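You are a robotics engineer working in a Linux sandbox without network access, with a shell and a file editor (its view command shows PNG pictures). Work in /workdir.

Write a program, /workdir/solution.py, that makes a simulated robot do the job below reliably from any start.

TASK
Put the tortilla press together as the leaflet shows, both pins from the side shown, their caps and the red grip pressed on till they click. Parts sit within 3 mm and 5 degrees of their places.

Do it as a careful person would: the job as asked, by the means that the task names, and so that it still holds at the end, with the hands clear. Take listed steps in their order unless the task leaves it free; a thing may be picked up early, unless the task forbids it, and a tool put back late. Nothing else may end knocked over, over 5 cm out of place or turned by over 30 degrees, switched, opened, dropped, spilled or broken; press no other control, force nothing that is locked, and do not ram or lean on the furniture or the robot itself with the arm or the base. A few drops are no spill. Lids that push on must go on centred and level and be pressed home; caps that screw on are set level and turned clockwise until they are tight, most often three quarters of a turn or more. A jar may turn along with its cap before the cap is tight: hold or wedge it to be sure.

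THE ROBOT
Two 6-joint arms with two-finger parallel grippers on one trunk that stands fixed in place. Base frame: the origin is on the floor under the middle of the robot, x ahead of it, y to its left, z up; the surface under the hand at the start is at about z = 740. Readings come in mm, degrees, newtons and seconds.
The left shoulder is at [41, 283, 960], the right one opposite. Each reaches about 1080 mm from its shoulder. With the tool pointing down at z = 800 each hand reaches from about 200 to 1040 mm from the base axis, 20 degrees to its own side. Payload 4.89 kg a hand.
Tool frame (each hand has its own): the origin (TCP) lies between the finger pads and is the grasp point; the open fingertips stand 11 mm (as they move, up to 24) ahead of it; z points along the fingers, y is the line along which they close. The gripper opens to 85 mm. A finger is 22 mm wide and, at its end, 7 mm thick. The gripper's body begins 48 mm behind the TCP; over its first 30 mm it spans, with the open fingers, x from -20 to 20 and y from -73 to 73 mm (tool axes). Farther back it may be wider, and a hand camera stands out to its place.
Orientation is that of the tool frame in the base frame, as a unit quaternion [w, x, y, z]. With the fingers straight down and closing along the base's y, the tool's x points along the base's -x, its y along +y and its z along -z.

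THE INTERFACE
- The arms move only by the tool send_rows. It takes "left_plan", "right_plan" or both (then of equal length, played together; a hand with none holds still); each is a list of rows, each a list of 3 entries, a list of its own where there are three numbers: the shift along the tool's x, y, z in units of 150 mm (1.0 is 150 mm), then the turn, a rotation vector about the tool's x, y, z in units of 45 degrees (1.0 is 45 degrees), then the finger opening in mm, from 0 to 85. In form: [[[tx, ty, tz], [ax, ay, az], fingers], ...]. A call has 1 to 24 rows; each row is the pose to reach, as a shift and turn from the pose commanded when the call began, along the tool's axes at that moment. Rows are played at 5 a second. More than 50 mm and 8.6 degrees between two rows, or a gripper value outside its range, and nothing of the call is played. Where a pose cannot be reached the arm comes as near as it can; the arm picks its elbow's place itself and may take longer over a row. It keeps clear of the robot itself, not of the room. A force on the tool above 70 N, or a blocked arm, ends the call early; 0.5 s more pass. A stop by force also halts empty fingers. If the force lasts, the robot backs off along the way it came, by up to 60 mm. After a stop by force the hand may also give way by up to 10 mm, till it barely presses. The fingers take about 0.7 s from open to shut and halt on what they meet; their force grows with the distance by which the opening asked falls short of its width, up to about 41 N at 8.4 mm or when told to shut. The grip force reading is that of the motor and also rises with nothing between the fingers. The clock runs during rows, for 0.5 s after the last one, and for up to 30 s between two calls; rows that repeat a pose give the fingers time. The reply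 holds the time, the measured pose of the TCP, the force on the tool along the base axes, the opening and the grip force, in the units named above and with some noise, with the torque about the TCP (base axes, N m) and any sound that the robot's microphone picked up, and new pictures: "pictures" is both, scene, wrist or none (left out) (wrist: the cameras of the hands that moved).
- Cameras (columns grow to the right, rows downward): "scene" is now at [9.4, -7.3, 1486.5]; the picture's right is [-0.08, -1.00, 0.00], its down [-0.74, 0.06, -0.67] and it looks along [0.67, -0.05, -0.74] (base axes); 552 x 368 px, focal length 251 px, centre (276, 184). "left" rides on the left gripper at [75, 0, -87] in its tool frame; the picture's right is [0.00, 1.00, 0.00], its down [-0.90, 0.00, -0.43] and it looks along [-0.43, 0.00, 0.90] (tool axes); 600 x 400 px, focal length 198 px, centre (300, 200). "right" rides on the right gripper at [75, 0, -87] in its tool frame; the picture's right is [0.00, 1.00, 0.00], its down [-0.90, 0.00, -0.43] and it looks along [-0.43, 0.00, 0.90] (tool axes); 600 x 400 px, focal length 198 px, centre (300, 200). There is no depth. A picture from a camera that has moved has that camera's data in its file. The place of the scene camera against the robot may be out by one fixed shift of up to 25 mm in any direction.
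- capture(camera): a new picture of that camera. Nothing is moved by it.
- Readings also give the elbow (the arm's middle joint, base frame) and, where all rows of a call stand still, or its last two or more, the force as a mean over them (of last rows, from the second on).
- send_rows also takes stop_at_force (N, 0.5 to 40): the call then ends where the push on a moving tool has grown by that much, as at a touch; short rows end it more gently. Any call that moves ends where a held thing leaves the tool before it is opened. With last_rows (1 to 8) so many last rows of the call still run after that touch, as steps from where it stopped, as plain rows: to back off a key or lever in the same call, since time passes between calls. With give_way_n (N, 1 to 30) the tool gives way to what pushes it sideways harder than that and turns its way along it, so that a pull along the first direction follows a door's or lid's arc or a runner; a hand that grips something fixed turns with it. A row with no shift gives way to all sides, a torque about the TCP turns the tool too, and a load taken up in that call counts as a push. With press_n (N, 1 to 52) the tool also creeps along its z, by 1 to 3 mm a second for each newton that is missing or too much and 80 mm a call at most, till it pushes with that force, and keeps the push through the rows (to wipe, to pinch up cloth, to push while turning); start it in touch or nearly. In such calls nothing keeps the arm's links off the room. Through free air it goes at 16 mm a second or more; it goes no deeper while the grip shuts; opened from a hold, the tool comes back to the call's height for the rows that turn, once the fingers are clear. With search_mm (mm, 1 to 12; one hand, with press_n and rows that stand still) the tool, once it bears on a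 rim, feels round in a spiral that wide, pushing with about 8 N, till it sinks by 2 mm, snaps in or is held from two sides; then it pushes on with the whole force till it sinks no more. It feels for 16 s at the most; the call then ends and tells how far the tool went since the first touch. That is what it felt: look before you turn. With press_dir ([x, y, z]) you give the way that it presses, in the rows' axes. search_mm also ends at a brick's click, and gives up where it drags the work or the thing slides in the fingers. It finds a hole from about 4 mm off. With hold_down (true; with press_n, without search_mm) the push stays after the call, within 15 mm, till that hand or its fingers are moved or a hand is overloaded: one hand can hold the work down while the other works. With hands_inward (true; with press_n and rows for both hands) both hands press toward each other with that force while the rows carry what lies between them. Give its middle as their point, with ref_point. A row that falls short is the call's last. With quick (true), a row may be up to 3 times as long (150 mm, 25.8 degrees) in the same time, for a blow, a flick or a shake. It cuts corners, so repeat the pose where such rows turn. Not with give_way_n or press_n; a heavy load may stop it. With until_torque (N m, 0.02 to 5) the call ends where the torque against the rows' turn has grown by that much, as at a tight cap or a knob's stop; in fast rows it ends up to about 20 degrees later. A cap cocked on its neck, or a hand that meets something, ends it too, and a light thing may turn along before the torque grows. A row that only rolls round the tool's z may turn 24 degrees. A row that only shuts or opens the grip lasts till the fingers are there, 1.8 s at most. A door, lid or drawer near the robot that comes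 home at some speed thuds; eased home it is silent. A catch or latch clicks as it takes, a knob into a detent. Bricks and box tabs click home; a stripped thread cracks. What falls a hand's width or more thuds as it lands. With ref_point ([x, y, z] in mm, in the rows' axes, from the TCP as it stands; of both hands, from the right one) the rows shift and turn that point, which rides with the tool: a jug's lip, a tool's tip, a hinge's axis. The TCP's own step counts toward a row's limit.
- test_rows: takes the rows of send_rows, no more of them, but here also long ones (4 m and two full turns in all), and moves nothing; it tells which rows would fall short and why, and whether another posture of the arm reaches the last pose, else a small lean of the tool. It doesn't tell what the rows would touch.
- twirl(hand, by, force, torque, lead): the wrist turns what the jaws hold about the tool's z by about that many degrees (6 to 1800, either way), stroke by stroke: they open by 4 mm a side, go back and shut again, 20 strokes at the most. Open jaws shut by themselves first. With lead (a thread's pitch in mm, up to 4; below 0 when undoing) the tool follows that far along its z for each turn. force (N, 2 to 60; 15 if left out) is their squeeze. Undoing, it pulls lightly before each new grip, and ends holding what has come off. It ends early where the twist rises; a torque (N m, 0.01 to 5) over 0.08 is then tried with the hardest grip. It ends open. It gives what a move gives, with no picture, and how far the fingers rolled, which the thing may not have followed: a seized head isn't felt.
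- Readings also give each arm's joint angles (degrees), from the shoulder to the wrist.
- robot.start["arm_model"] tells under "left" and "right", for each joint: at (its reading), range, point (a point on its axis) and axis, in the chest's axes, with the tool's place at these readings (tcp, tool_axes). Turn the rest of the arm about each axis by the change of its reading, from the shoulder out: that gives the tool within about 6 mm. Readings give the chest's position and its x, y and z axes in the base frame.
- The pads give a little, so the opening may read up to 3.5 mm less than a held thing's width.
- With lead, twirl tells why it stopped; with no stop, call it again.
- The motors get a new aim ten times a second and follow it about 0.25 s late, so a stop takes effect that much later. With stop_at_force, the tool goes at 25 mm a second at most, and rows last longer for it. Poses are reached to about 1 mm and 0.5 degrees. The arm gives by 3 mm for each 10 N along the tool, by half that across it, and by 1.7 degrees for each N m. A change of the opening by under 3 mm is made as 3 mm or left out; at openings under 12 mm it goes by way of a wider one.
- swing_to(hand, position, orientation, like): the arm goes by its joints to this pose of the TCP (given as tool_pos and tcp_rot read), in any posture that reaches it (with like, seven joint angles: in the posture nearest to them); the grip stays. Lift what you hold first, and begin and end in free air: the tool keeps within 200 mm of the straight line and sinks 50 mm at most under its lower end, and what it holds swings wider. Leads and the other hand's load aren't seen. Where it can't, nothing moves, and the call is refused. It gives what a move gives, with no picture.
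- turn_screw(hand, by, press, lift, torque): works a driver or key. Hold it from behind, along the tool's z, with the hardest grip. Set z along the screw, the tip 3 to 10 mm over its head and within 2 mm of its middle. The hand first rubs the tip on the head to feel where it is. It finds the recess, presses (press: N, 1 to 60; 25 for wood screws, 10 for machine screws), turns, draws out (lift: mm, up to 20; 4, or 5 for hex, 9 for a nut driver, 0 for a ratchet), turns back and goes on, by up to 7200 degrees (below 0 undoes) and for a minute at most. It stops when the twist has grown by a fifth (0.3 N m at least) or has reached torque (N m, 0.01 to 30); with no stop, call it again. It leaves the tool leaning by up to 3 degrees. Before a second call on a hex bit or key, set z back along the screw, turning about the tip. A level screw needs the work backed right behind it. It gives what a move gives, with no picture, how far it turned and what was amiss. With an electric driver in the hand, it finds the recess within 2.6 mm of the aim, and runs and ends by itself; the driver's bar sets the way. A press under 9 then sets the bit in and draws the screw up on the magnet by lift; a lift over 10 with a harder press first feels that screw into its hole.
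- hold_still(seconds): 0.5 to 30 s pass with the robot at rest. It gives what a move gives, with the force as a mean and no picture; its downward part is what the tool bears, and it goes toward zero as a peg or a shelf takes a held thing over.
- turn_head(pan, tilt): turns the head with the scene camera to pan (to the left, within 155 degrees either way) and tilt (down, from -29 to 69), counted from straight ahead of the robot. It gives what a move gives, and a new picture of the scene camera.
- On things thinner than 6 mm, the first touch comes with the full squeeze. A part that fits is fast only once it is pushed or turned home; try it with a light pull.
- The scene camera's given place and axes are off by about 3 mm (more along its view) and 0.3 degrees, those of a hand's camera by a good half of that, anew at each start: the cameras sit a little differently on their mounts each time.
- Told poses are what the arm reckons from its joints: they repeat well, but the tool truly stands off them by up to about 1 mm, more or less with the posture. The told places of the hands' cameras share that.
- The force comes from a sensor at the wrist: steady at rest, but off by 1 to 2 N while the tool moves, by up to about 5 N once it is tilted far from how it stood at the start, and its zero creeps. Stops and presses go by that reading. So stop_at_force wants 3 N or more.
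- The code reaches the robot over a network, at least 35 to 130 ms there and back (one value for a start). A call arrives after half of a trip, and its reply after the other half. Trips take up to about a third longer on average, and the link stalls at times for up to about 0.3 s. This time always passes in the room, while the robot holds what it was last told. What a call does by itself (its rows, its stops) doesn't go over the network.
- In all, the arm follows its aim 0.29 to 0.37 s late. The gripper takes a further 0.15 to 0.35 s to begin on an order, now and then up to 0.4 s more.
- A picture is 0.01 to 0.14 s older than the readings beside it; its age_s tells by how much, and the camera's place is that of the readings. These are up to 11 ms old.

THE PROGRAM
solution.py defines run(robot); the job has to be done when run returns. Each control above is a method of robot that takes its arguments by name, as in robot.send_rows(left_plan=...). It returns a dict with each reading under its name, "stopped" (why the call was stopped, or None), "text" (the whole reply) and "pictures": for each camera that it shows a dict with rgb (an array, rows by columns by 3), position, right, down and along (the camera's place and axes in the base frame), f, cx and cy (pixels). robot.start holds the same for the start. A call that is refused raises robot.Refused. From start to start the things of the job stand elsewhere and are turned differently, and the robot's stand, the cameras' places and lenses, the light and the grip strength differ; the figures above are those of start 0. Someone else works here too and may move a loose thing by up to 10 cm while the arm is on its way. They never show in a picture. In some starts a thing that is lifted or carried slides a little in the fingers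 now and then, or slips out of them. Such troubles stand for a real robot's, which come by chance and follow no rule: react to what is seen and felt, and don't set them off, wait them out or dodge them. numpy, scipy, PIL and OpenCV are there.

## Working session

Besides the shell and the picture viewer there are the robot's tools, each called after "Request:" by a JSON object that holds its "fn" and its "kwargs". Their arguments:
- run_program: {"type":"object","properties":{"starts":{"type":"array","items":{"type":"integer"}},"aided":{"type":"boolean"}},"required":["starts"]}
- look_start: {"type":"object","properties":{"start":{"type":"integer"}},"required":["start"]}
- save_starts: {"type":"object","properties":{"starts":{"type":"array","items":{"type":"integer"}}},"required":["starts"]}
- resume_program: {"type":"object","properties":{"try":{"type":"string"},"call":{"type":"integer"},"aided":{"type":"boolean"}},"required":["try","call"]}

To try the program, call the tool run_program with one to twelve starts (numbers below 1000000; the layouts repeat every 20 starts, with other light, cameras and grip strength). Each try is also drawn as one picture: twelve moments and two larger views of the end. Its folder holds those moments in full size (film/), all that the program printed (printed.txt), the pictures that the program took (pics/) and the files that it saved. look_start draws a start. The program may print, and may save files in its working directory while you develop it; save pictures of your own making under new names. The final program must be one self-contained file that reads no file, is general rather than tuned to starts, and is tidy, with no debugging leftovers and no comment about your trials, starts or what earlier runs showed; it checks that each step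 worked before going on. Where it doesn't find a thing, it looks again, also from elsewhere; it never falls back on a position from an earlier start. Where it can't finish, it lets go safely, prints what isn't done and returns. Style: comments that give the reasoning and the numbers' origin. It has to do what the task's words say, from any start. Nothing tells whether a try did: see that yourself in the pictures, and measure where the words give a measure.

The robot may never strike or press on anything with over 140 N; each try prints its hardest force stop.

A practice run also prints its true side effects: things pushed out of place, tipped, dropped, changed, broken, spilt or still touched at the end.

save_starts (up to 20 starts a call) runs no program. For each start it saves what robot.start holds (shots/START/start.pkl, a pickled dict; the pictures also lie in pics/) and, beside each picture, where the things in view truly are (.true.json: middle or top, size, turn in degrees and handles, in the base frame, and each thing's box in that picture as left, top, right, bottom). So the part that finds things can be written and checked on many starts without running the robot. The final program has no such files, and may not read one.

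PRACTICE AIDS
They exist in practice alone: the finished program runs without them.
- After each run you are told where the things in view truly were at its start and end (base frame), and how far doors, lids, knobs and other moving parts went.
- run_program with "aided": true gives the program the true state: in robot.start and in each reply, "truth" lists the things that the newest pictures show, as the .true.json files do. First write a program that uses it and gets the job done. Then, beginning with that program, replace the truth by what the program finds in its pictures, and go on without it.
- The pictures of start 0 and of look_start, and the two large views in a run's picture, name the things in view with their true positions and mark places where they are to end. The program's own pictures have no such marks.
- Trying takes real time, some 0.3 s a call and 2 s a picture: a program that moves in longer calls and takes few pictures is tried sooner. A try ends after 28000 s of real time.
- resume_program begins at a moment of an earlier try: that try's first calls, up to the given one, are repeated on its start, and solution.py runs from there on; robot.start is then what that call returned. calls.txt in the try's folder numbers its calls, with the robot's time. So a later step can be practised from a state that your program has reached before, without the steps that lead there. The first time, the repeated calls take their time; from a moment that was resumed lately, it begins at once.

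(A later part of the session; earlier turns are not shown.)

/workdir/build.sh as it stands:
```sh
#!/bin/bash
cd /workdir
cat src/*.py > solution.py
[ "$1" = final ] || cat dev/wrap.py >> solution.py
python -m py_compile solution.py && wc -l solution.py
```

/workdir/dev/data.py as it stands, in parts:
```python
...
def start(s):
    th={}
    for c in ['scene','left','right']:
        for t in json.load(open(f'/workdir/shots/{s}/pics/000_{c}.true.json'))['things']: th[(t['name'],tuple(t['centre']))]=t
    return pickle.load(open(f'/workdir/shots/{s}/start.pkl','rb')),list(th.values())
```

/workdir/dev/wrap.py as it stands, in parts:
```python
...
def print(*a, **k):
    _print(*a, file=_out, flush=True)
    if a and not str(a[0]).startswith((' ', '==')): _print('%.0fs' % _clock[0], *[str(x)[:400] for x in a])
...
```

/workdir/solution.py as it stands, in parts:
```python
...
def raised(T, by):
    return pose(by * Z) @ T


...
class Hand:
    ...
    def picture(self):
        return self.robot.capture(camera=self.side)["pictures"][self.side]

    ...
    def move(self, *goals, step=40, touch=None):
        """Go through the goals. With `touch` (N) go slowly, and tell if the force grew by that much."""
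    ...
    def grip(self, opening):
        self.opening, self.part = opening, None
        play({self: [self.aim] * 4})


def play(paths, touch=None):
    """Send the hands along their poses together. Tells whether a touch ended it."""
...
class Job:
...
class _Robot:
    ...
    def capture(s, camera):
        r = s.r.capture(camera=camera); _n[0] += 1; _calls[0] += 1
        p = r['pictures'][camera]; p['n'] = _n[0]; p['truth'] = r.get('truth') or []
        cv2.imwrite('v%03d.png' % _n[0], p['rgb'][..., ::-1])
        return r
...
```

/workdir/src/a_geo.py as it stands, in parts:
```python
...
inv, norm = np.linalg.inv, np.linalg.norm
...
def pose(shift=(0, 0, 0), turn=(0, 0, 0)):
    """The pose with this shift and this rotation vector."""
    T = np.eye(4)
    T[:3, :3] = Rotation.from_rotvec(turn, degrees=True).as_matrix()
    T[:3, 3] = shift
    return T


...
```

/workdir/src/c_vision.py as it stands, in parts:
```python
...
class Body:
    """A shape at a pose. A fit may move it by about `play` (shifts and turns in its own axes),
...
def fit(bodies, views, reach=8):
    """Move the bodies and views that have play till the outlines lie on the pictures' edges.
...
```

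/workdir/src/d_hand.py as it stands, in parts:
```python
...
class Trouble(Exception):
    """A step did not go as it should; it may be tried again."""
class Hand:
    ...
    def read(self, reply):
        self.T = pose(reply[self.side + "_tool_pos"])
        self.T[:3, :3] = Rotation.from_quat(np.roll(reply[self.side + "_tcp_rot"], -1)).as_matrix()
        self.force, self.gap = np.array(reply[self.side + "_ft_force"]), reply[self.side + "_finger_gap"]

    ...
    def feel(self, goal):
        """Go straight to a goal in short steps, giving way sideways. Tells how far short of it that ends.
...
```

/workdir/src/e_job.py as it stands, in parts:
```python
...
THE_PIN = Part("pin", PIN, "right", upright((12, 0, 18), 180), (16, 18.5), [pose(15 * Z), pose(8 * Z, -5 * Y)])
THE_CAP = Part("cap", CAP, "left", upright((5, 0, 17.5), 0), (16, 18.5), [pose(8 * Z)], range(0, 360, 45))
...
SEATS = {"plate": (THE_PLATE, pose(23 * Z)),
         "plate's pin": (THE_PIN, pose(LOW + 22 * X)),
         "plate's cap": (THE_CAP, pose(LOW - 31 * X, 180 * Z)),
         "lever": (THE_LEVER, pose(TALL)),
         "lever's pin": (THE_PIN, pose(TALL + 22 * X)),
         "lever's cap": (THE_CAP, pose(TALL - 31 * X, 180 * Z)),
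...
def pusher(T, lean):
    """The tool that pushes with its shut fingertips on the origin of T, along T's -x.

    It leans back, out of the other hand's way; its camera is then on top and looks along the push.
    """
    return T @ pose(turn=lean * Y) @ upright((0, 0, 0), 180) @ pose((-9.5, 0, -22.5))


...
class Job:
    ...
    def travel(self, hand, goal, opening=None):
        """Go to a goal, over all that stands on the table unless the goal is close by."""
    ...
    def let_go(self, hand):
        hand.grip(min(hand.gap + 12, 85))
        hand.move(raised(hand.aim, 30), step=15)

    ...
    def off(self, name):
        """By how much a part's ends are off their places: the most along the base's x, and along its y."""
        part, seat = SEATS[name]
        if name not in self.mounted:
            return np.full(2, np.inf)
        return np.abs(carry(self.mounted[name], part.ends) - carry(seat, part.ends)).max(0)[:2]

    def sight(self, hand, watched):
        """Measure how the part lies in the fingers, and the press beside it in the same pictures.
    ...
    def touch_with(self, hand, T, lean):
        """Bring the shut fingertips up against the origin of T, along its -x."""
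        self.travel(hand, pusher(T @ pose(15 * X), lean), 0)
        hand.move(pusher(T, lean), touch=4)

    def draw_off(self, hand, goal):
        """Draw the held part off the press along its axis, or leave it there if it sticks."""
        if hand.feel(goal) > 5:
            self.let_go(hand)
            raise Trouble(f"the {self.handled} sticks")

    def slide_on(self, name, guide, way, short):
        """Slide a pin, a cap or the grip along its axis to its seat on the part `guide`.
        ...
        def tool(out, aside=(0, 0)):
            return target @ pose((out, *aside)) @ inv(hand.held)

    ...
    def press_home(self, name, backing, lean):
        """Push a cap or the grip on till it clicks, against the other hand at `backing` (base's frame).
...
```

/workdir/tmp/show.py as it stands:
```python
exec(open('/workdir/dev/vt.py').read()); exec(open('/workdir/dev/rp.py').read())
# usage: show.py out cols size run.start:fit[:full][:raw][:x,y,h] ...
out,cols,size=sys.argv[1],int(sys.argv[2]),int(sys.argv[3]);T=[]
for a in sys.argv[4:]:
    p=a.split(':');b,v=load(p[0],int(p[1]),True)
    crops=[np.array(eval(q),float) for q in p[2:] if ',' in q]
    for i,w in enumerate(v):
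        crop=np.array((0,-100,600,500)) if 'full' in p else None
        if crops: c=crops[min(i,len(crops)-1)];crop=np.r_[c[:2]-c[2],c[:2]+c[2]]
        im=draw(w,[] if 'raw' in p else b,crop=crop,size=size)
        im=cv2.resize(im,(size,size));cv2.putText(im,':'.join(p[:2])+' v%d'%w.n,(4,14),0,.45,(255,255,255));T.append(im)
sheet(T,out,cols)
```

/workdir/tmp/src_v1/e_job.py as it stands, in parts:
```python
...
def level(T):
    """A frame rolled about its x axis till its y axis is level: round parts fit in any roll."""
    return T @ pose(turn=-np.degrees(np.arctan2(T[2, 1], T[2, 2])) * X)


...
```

View /workdir/runs/017_start7/film.png

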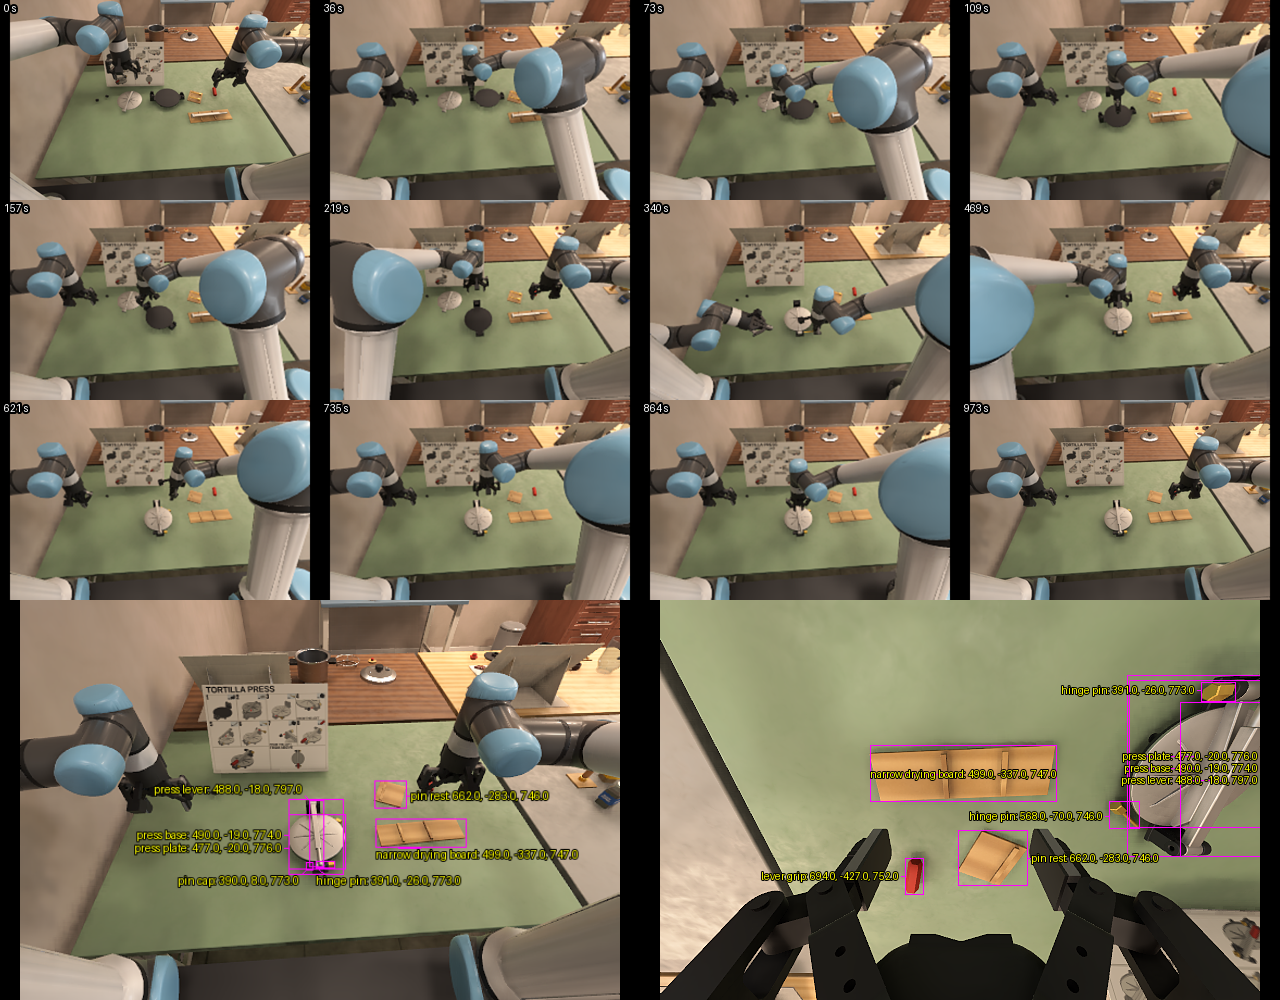

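```bash
cd /workdir && grep -v 'recognise\|mount\|  fit' runs/017_start7/log.txt | cut -c1-190 | tail -32; echo ------; grep -B12 -A6 'Looking' runs/017_start1/log.txt | cut -c1-170 | head -48; echo -----; tail -12 runs/017_start9/log.txt | cut -c1-330
```

```text
Looking again: the fingers met something at the pin.
  off plate [1.  0.3] plate's pin [0.2 1.1] plate's cap [0.  0.2] lever [1.7 0.4]
== ('slide_on', "lever's pin") 772s #422 cpu 48
  refine 256 [95, 96] pin 0.76 e [ 0.4 -1.3  0.4] 86.3 t95 [51 75]
   786s #429 close_on r [550.5 -94.  792.7] F [0.1 0.  3.2] gap 34.8 TOUCH 
Looking again: the fingers met something at the pin.
  off plate [0.9 0.3] plate's pin [0.1 1.2] plate's cap [0.  0.1] lever [1.6 0.1]
== ('lay_in', 'lever') 812s #446 cpu 51
   823s #450 close_on r [503.7 -17.7 815.2] F [0.  0.7 2.2] gap 31.5  
   825s #451 close_on r [503.7 -17.8 815.2] F [0.  0.3 2.5] gap 15.9  
   826s #452 travel r [503.7 -18.9 843.1] F [-0.7  0.8  1.1] gap 0.0 stopped in row 2 (right hand): the held thing left the tool; the commanded pose is now the measured one 
Looking again: the lever slipped out of the fingers.
  off plate [0.6 0.3] plate's pin [0.4 1.4] plate's cap [0.4 0.2] lever [7.3 0.7]
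== ('lay_in', 'lever') 855s #470 cpu 52
   866s #474 close_on r [505.1 -21.8 814.7] F [0.1 0.8 2.2] gap 32.4  
   868s #475 close_on r [505.  -21.8 814.8] F [-0.8  0.2  3.7] gap 15.9  
  slid [ 0.1  0.5 -1.1 -0.   0.4 -0.4] gap 15.9
   872s #479 lay_in r [504.2 -17.8 815.3] F [-0.2  0.6  2. ] gap 15.9 TOUCH 
   874s #480 let_go r [504.2 -17.8 815.3] F [-0.3  0.5  3.1] gap 27.9  
  off plate [0.9 0.3] plate's pin [0.2 1.3] plate's cap [0.1 0.1] lever [1.  0.3]
== ('slide_on', "lever's pin") 884s #486 cpu 52
  refine 274 [112, 113] pin 0.74 e [ 0.4 -0.9  0.4] 86.7 t95 [51 73]
   897s #493 close_on r [551.  -94.4 792.5] F [-0.2  0.2  2.2] gap 33.9 TOUCH 
Looking again: the fingers met something at the pin.
  off plate [1.  0.4] plate's pin [0.2 1.3] plate's cap [0.  0.1] lever [1.3 0.4]
== ('slide_on', "lever's pin") 924s #510 cpu 55
  refine 292 [120, 121] pin 0.75 e [ 0.4 -0.9  0.4] 86.6 t95 [50 74]
   939s #517 close_on r [550.8 -94.3 792.5] F [-0.3  0.3  4.1] gap 34.5 TOUCH 
Looking again: the fingers met something at the pin.
  off plate [0.9 0.3] plate's pin [0.2 1.3] plate's cap [0.1 0. ] lever [1.3 0.4]
== ('slide_on', "lever's pin") 966s #534 cpu 59
Not done: lever, lever's pin, lever's cap, grip.
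------
   61s #32 let_go r [438.2 -28.3 794.6] F [ 0.5 -0.6 -0.4] gap 59.7  
  recognise 11 1.52 base 0.00 e [-1.1  0.9 -0.1] 0.3 t0
   70s #37 close_on r [444.7 -28.5 797.1] F [0.1 0.5 0.7] gap 66.5  
   72s #38 close_on r [444.5 -28.9 797.1] F [0.9 1.2 0.3] gap 44.1  
   76s #40 let_go r [433.6 -16.5 796.3] F [ 0.4 -0.4 -0.4] gap 58.9  
  recognise 12 1.52 base 0.00 e [-1.3  0.8 -0.1] -0.1 t0
   85s #45 close_on r [437.8 -15.8 797.2] F [-0.1  0.3  0.3] gap 66.1  
   88s #46 close_on r [437.5 -16.5 797.3] F [0.6 0.6 0.3] gap 44.1  
   92s #48 let_go r [457.7  49.8 797.2] F [-0.4 -0.1 -0.3] gap 56.6  
  recognise 13 1.47 base 0.00 e [-1.4  0.4 -0.1] -0.4 t0
   101s #53 close_on r [615.9 -74.  773.8] F [-0.1  0.1  0.6] gap 66.1  
   103s #54 close_on r [615.8 -73.9 773.8] F [-0.4  0.3  0.5] gap 0.0  
Looking again: the fingers missed the base.
  recognise 14 1.09 base 0.00 e [-0.6 -1.8  0.1] -0.0 t0
  recognise 15 1.33 base 0.00 e [-0.9 -1.5 -0. ] -0.0 t0
  fit 22 find_base [14, 15, 16, 17] base 0.71 e [-0.7 -1.7  0.1] 0.2 t0
  fit 23 find_base [14, 15, 16, 17] base 0.47 e [ 0.6 -2.7  0.1] -179.4 t0
  work place [535. -15. 740.] from [449.1  18.7 740. ] 53.23100472937432
  recognise 18 1.47 base 0.00 e [-1.  -0.9 -0.2] 0.2 t0
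--
   705s #351 touch_with l [629.5  47.9 804.2] F [-1.6  2.  -0.1] gap 0.0  
   711s #353 touch_with r [643.8 -79.3 804.5] F [ 2.3 -5.4  1.7] gap 0.0  
   712s #354 press_home l [630.1  48.2 804.4] F [-3.1  7.5  0. ] gap 0.0 r [644.3 -79.1 804.6] F [ 1.9 -8.3  1.6] gap 0.0  
   714s #355 press_home l [630.   47.8 804.5] F [-3.5 12.1  0.2] gap 0.0 r [644.2 -79.1 804.8] F [  2.5 -13.4   1.8] gap 0.0  
   715s #356 press_home l [629.9  47.7 804.2] F [-4.  15.6  1.6] gap 0.0 r [644.1 -79.  804.9] F [  2.9 -16.6   1.5] gap 0.0  
   716s #357 press_home l [630.4  47.7 804.7] F [-5.  19.1  2. ] gap 0.0 r [644.3 -78.7 804.9] F [  2.9 -20.7   1.5] gap 0.0  
   717s #358 press_home l [630.2  47.5 804.9] F [-4.7 23.5  2.5] gap 0.0 r [644.7 -78.4 805.5] F [  2.8 -24.5   1.6] gap 0.0  
   718s #359 press_home l [630.2  47.1 804.9] F [-6.6 27.2  2.6] gap 0.0 r [644.6 -78.1 805.4] F [  2.4 -27.4   1.7] gap 0.0  ['heard: snap']
   720s #360 press_home l [628.6  55.2 803.4] F [-1.8  1.2  0.1] gap 0.0 r [644.6 -86.2 804.5] F [ 1.6 -1.2  1. ] gap 0.0  
  fit 260 inspect [69, 70] base 0.51 e [ 0.6 -0.7 -0.7] -0.1 t0 | plate 0.96 e [ 0.3  0.2 -0.1] 0.4 t0 | pin 0.78 e [0.1 0.4 0.4] 86.2 t90 | cap 0.90 e [-0.4 -0.4  0.4] -
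  off plate [1.4 0.4] plate's pin [0.4 0.5] plate's cap [0.1 0.4] lever [1.3 0.3] lever's pin [1.  0.8] lever's cap [0.1 0.5]
== ('slide_on', 'grip') 733s #365 cpu 48
Looking again: no grip is in sight.
  fit 261 inspect [75, 76] base 0.53 e [ 0.4 -0.7 -0.6] -0.1 t0 | plate 0.97 e [ 0.2  0.1 -0.1] 0.3 t0 | pin 0.84 e [-0.2  0.4  0.4] 86.2 t90 | cap 0.94 e [-0.5 -0.4  0.4
  off plate [1.3 0.3] plate's pin [0.5 0.6] plate's cap [0.1 0.3] lever [1.2 0.3] lever's pin [1.1 1. ] lever's cap [0.1 0.5]
== ('slide_on', 'grip') 760s #383 cpu 49
  recognise 72 1.71 grip 0.00 e [-2.3 -0.8 -0.5] 0.1 t90
  recognise 74 1.82 grip 0.00 e [-0.8 -0.7 -0.5] 0.1 t90
  recognise 77 1.89 grip 0.00 e [-0.2  0.7 -0.5] -0.1 t90
-----
   747s #388 press_home l [668.    2.  807.8] F [21.9 -0.6 -0.3] gap 0.0 r [388.2 -30.1 816.9] F [-20.1  -1.3   3.8] gap 0.0  ['heard: snap']
   749s #389 press_home l [676.5   3.1 807.1] F [-1.6 -0.9 -1. ] gap 0.0 r [378.  -31.8 816.5] F [-0.9  0.6 -0.8] gap 0.0  
  fit 192 inspect [69, 70] base 0.45 e [ 0.7 -1.2 -0.3] 0.1 t0 | plate 0.98 e [ 0.7 -0.6  0.3] 0.0 t0 | pin 0.82 e [-0.2 -1.3  0.8] -82.9 t90 | cap 0.89 e [-0.4 -0.6  0.8] -90.1 t90 | lever 0.84 e [ 0.2 -1.6 -0.3] 0.7 t90 | pin 0.87 e [ 0.5 -0.5 -0.4] 89.2 t90 | cap 0.92 e [ 0.4  0.  -0.6] -90.1 t90 | grip 0.95 e [-0.3 -1.1 -0.3
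  off plate [1.1 0.2] plate's pin [0.7 0.7] plate's cap [0.5 0.3] lever [3.4 0.8] lever's pin [0.  0.1] lever's cap [0.3 0.6] grip [2.4 0.2]
== ('centre', 'grip') 763s #395 cpu 39
   769s #398 close_on r [432.9 -23.3 815.1] F [-0.1  0.9  0.1] gap 54.3  
   771s #399 close_on r [432.9 -23.3 815.2] F [-0.3  0.7  0.3] gap 26.4  
   773s #400 let_go r [432.9 -23.3 815.2] F [-0.1  1.1  0. ] gap 39.2  
  fit 193 inspect [71, 72] base 0.51 e [ 0.6 -1.  -0.2] -0.0 t0 | plate 0.98 e [ 0.6 -0.5  0.3] -0.2 t0 | pin 0.93 e [-0.1 -1.   0.8] -83.1 t90 | cap 0.94 e [-0.4 -0.5  0.8] -90.1 t90 | lever 0.83 e [-0.2 -1.3 -0.2] 0.5 t90 | pin 0.86 e [ 0.4 -0.3 -0.4] 88.9 t90 | cap 0.82 e [ 0.4  0.1 -0.5] -90.1 t90 | grip 0.98 e [ 0.4 -0.2 -0
  off plate [1.3 0.2] plate's pin [0.4 0.6] plate's cap [0.1 0.3] lever [3.2 0.5] lever's pin [0.2 0.1] lever's cap [0.2 0.6] grip [0.9 0.2]
== None 779s #406 cpu 39
Not done: lever.
```

```bash
cd /workdir && python tmp/show.py tmp/a.png 2 450 17.7:213 && grep -n 'find_base\|inspect' runs/017_start1/log.txt | cut -c1-50 | sed -n 1,8p; python - <<'E'
import cv2,numpy as np
a=cv2.imread('/workdir/tmp/a.png')
import re
L=open('/workdir/runs/017_start1/log.txt').read()
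n=int(re.findall(r'inspect \[(\d+)',L)[0])
b=np.hstack([cv2.resize(cv2.imread('/workdir/runs/017_start1/v%03d.png'%k),(450,300),interpolation=cv2.INTER_AREA) for k in (n-3,n-1)])
cv2.imwrite('/workdir/tmp/a.png',np.vstack([a,b]));print(n)
E
```

```text
6:  fit 6 find_base [5, 6, 7, 8] base 0.68 e [-1.3
7:  fit 7 find_base [5, 6, 7, 8] base 0.47 e [-0.2
31:  fit 22 find_base [14, 15, 16, 17] base 0.71 e
32:  fit 23 find_base [14, 15, 16, 17] base 0.47 e
67:  fit 42 inspect [31, 32] base 0.90 e [-0.   0.
83:  fit 64 inspect [36, 37] base 0.62 e [ 0.4  0.
97:  fit 86 inspect [42, 43] base 0.65 e [-0.   1.
113:  fit 150 inspect [48, 49] base 0.55 e [ 0.4 -
31
```

View /workdir/tmp/a.png

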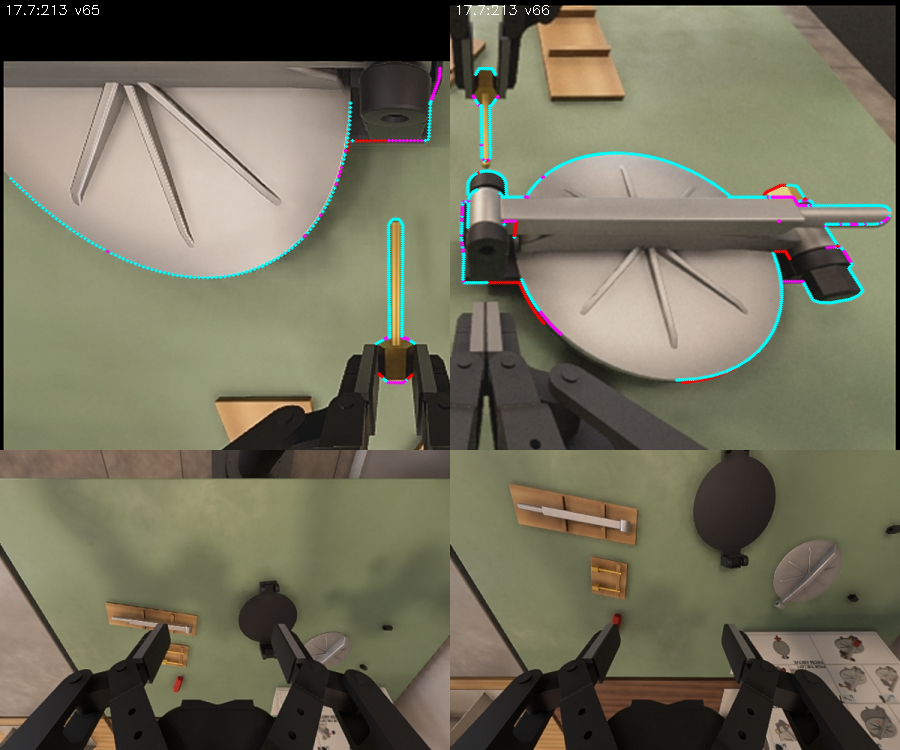

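```bash
cd /workdir && sed -n 376,381p runs/017_start7/calls.txt | cut -c1-220; cat > tmp/exp.py <<'E'
def _run(robot):
    robot.start['pictures'] = {s: robot.r.capture(camera=s)['pictures'][s] for s in ('left', 'right')}
    job = Job(robot); h = job.right; h.opening = 0
    T0 = h.T
    for rep in range(3):
        s = 'lift:'
        try:
            if rep == 0:
                for d in (2, 4, 7, 10, 14, 18, 23, 28):
                    play({h: [raised(T0, d)] * 3}); s += ' %d(%s %.1f)' % (d, h.force.round(0), h.gap)
            else:
                h.move(raised(T0, 28)); s += ' fast(%s %.1f)' % (h.force.round(0), h.gap)
            h.picture()
        except Trouble as t: s += str(t)
        print(s)
        h.opening = 0 if h.gap > 5 else 32
        h.move(raised(T0, 8)); h.move(T0, touch=5); h.grip(32); h.grip(0)
E
./build.sh && cat tmp/exp.py >> solution.py
```

```text
376 694.2 s send_rows
377 695.3 s send_rows
378 697.4 s send_rows
379 699.4 s send_rows
380 700.6 s send_rows
381 701.7 s send_rows
1106 solution.py
```

Request:
{"fn": "resume_program", "kwargs": {"try": "017_start7", "call": 379, "aided": true}}

```text
start 7: the program ran to its end; ended at 728 s after 23 calls; force stops 0; side effects: tp lever is still touched; picture: runs/018_start7/film.png
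truly, at the start (base frame, mm): press base middle [655.0, -88.0, 774.0], turned 0.0 degrees; press plate middle [651.0, 168.0, 753.0], turned -106.0 degrees; press lever middle [499.0, -329.0, 762.0], turned 3.0 degrees; hinge pin middle [639.0, -272.0, 755.0], turned -115.0 degrees; hinge pin middle [685.0, -293.0, 755.0], turned -115.0 degrees; lever grip middle [694.0, -427.0, 752.0], turned 168.0 degrees; pin cap middle [671.0, 381.0, 748.0], turned 94.0 degrees; pin cap middle [703.0, 322.0, 748.0], turned 65.0 degrees; narrow drying board middle [499.0, -337.0, 747.0], turned -87.0 degrees; pin rest middle [662.0, -283.0, 746.0], turned -115.0 degrees; instruction leaflet middle [892.0, 127.0, 873.0], turned -92.0 degrees
truly, at the end (base frame, mm): press base middle [490.0, -19.0, 774.0], turned -87.0 degrees; press plate middle [477.0, -20.0, 776.0], turned -87.0 degrees; press lever middle [489.0, -13.0, 797.0], turned -90.0 degrees; hinge pin middle [391.0, -26.0, 773.0], turned 2.0 degrees; hinge pin middle [568.0, -70.0, 746.0], turned 146.0 degrees; lever grip middle [694.0, -427.0, 752.0], turned 168.0 degrees; pin cap middle [390.0, 7.0, 773.0], turned -176.0 degrees; pin cap middle [703.0, 322.0, 748.0], turned 65.0 degrees; pin rest middle [662.0, -283.0, 746.0], turned -114.0 degrees; narrow drying board middle [499.0, -337.0, 747.0], turned -87.0 degrees; instruction leaflet middle [892.0, 127.0, 873.0], turned -92.0 degrees
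708s lift: 2([ 0.  0. -0.] 15.9) 4([ 0. -0. -0.] 15.9) 7([ 0.  0. -0.] 15.9) 10([-0.  0.  1.] 15.9) 14([-1.  0.  1.] 15.9) 18([ 0.  0. -1.] 15.9)stopped in row 3 (right hand): the held thing left the tool; the commanded pose is now the measured one
715s lift:stopped in row 2 (right hand): the held thing left the tool; the commanded pose is now the measured one
722s lift:stopped in row 2 (right hand): the held thing left the tool; the commanded pose is now the measured one
```

```bash
cd /workdir && cat runs/018_start7/log.txt | cut -c1-200; ls runs/018_start7/film; cat runs/018_start7/printed.txt | tail -5 | cut -c1-200
```

```text
   708s #7 _run r [504.6 -18.3 838.3] F [ 0.2 -1.   1.2] gap 0.0 stopped in row 3 (right hand): the held thing left the tool; the commanded pose is now the measured one 
lift: 2([ 0.  0. -0.] 15.9) 4([ 0. -0. -0.] 15.9) 7([ 0.  0. -0.] 15.9) 10([-0.  0.  1.] 15.9) 14([-1.  0.  1.] 15.9) 18([ 0.  0. -1.] 15.9)stopped in row 3 (right hand): the held thing left the tool;
   711s #9 _run r [504.7 -17.8 826. ] F [ 0.  -0.6  5.4] gap 32.1 TOUCH 
   712s #10 _run r [504.7 -17.8 826. ] F [ 0.  -0.7  5.4] gap 32.1  
   714s #11 _run r [505.2 -17.5 828.2] F [-0.2  0.4  9.8] gap 0.0  
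   715s #12 _run r [504.9 -18.5 841.9] F [0.1 0.1 1. ] gap 0.0 stopped in row 2 (right hand): the held thing left the tool; the commanded pose is now the measured one 
lift:stopped in row 2 (right hand): the held thing left the tool; the commanded pose is now the measured one
   717s #14 _run r [505.3 -17.8 825.9] F [ 0.7 -0.7  5.2] gap 32.4 TOUCH 
   719s #15 _run r [505.2 -17.7 826. ] F [ 0.6 -0.7  5.2] gap 32.4  
   721s #16 _run r [505.3 -17.3 827.8] F [-0.4  0.4  9.2] gap 0.0  
   722s #17 _run r [504.6 -18.4 841.8] F [ 0.2 -0.2  1.3] gap 0.0 stopped in row 2 (right hand): the held thing left the tool; the commanded pose is now the measured one 
lift:stopped in row 2 (right hand): the held thing left the tool; the commanded pose is now the measured one
   724s #19 _run r [504.4 -17.7 825.9] F [ 0.2 -1.   5. ] gap 32.4 TOUCH 
   726s #20 _run r [504.4 -17.8 826. ] F [ 0.5 -1.   5.1] gap 32.4  
   728s #21 _run r [504.3 -17.9 828. ] F [-1.4  0.8 10.2] gap 0.0  
00_0s.png
01_36s.png
02_60s.png
03_97s.png
04_124s.png
05_176s.png
06_219s.png
07_305s.png
08_381s.png
09_526s.png
10_621s.png
11_728s.png
708s lift: 2([ 0.  0. -0.] 15.9) 4([ 0. -0. -0.] 15.9) 7([ 0.  0. -0.] 15.9) 10([-0.  0.  1.] 15.9) 14([-1.  0.  1.] 15.9) 18([ 0.  0. -1.] 15.9)stopped in row 3 (right hand): the held thing left the 
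715s lift:stopped in row 2 (right hand): the held thing left the tool; the commanded pose is now the measured one
722s lift:stopped in row 2 (right hand): the held thing left the tool; the commanded pose is now the measured one
```

View /workdir/runs/018_start7/film.png

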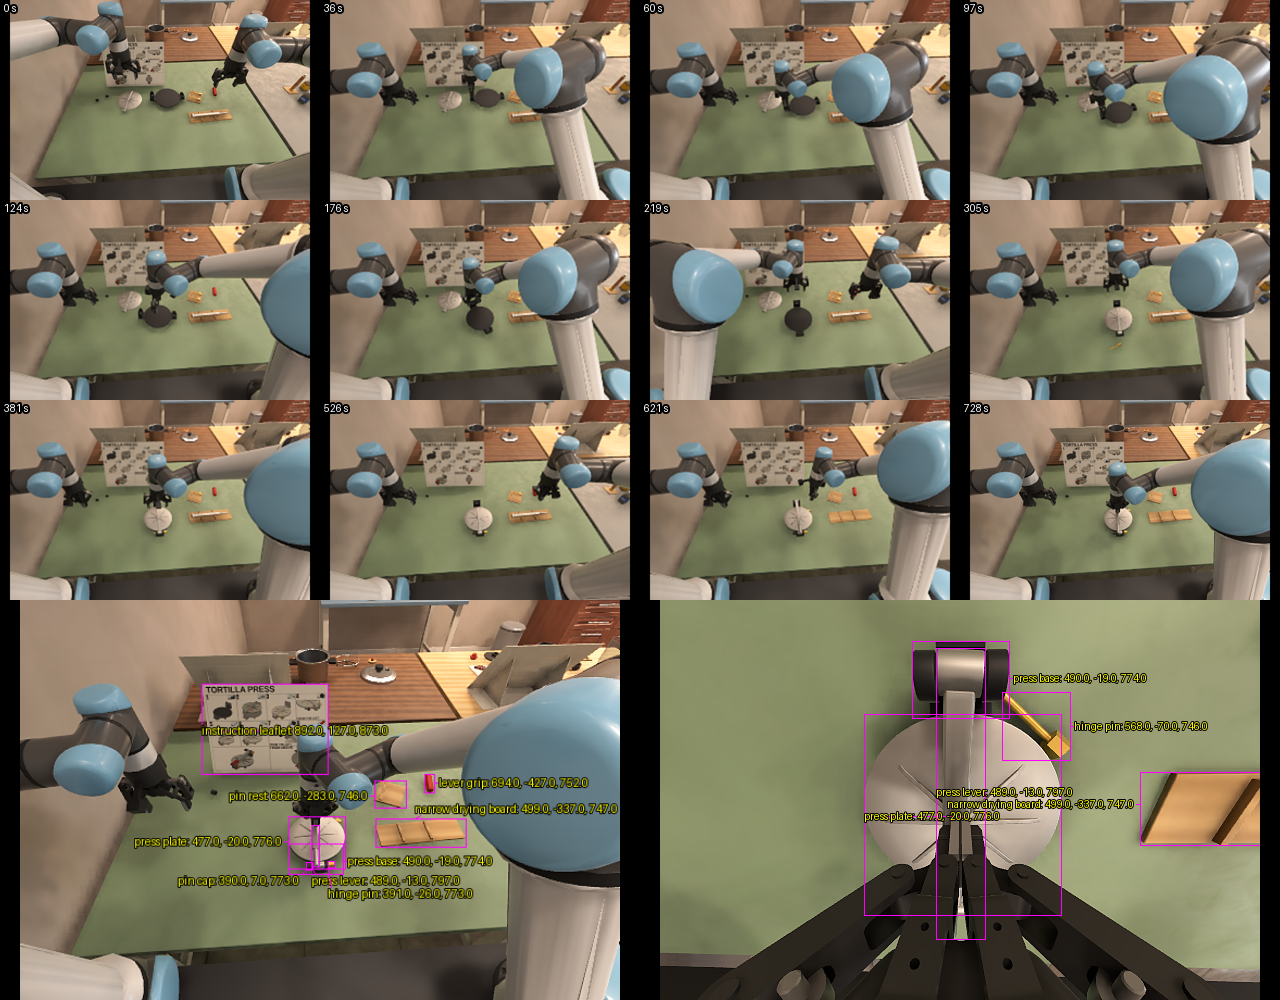

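```bash
cd /workdir && cat > tmp/ed.py <<'E'
class Ed:
    def __init__(s,p): s.p='/workdir/src/'+p; s.s=open(s.p).read()
    def __call__(s,a,b):
        assert s.s.count(a)==1,(s.s.count(a),a); s.s=s.s.replace(a,b); open(s.p,'w').write(s.s)
    def between(s,a,b,new):
        assert s.s.count(a)==1,(s.s.count(a),a); i=s.s.index(a); j=s.s.index(b,i+1) if b else len(s.s); s.s=s.s[:i]+new+s.s[j:]; open(s.p,'w').write(s.s)
E
python - <<'E'
exec(open('/workdir/tmp/ed.py').read())
e=Ed('e_job.py')
e.between('    def draw_off(','    def slide_on(','')
e.between('        def tool(out, aside=(0, 0)):','    def press_home(','''        def tool(*place, turn=0):
            return target @ pose(place, turn * Z) @ inv(hand.held)

        if begun:
            hand.move(tool(way + 5, 0, 0), step=8)
        if part is THE_PIN:
            self.travel(hand.other, pusher(target @ pose(-72 * X, 180 * Z), 50), 0)
        elif part is THE_CAP:
            self.touch_with(hand.other, self.base @ SEATS[guide][1] @ pose(17 * X), 50)
        else:
            self.travel(hand.other, pusher(target @ pose((45, -75, 0), -90 * Z), 50), 0)
        watching = hand.other.aim
        # The pin is shown to the watching hand aslant and clear of the fork, so that any sag shows.
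        place, turn = ((way + 30, 0, 10), 50) if part is THE_PIN else ((way + 16, 0, 0), 0)
        self.travel(hand, tool(*place, turn=turn))
        # A part finds its way in from 2 mm off, but the grip from only 1 mm too low.
        for y, z in ((0, 0.3), (0, 1.8), (1.8, 0.3), (-1.8, 0.3), (0, -1.5)):
            guided = self.sight(hand, watched=True)[guide].T
            target = level(guided @ (inv(SEATS[guide][1]) if guide in SEATS else np.eye(4)) @ seat)
            if part is THE_PIN:     # the pin's hand would meet the watching one with its camera
                hand.other.move(watching @ pose(-110 * Z))
            hand.move(tool(place[0], y, z), tool(way + 5, y, z), step=15)
            if hand.feel(tool(0, y, z)) < short:
                return self.let_go(hand)
            hand.move(tool(place[0], y, z), tool(*place, turn=turn), step=8)
            hand.other.move(watching)
        raise Trouble(f"the {name} does not go on")

''')
e('''axes @ ((8, 5, 0.8) if watched else (0.5, 2, 0.8))]''','''axes @ ((8, 10, 0.8) if watched else (0.5, 3, 0.8))]''')
e.between('        for x, z in ((0, 0), (0, -6)','            fit([tries[-1], *fixed]','''        for x, z, swing in ((0, 0, 0), (0, 0, 15), (0, 0, -15), (0, -6, 0), (0, 6, 0), (-7, 0, 0), (7, 0, 0),
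                            (0, 0, 30), (0, 0, -30)):
            slid = pose((x, 0, 18 + z), swing * Y) @ pose(-18 * Z)
            tries.append(Body(part.shape, hand.T @ slid @ hand.held @ roll, play))
''')
e("if self.off(pin)[0] > 5:\n                    return self.slide_on, pin, \"base\", 55, 5","if self.off(pin)[0] > 10:\n                    return self.slide_on, pin, \"base\", 55, 8")
e('''    undone = [name for name in SEATS if name not in job.fast or job.off(name).max() > 3]
''','''    # The grip hides the lever's end, and tells for it.
    undone = [name for name in SEATS if name not in job.fast or name != "lever" and job.off(name).max() > 3]
''')
E
cat > dev/chk.py <<'E'
# judge runs from the last truth in their views (aided runs), and sum up the log
import sys,glob,re,pickle,numpy as np
for d in sorted(glob.glob('/workdir/runs/%03d_*'%int(sys.argv[1])),key=lambda d:int(d.split('start')[1])):
    L=open(d+'/log.txt').read()
    steps=re.findall(r"== \('(\w+)', ['\"](.*?)['\"]\)",L)
    feels=re.findall(r'feel.*short (\S+)',L)
    slid=[np.array(x.split(),float) for x in re.findall(r'slid \[(.*?)\]',L)]
    print(d.split('_')[1],'steps',len(steps),'legs',L.split("== ")[0].count('let_go'),'feel',' '.join(feels),'| slid',' '.join('(%.0f %.0f %.0f)'%(s[0],s[2],s[4]) for s in slid if abs(s[0])>4 or abs(s[2])>6 or abs(s[4])>7))
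E
./build.sh
```

```text
1102 solution.py
```

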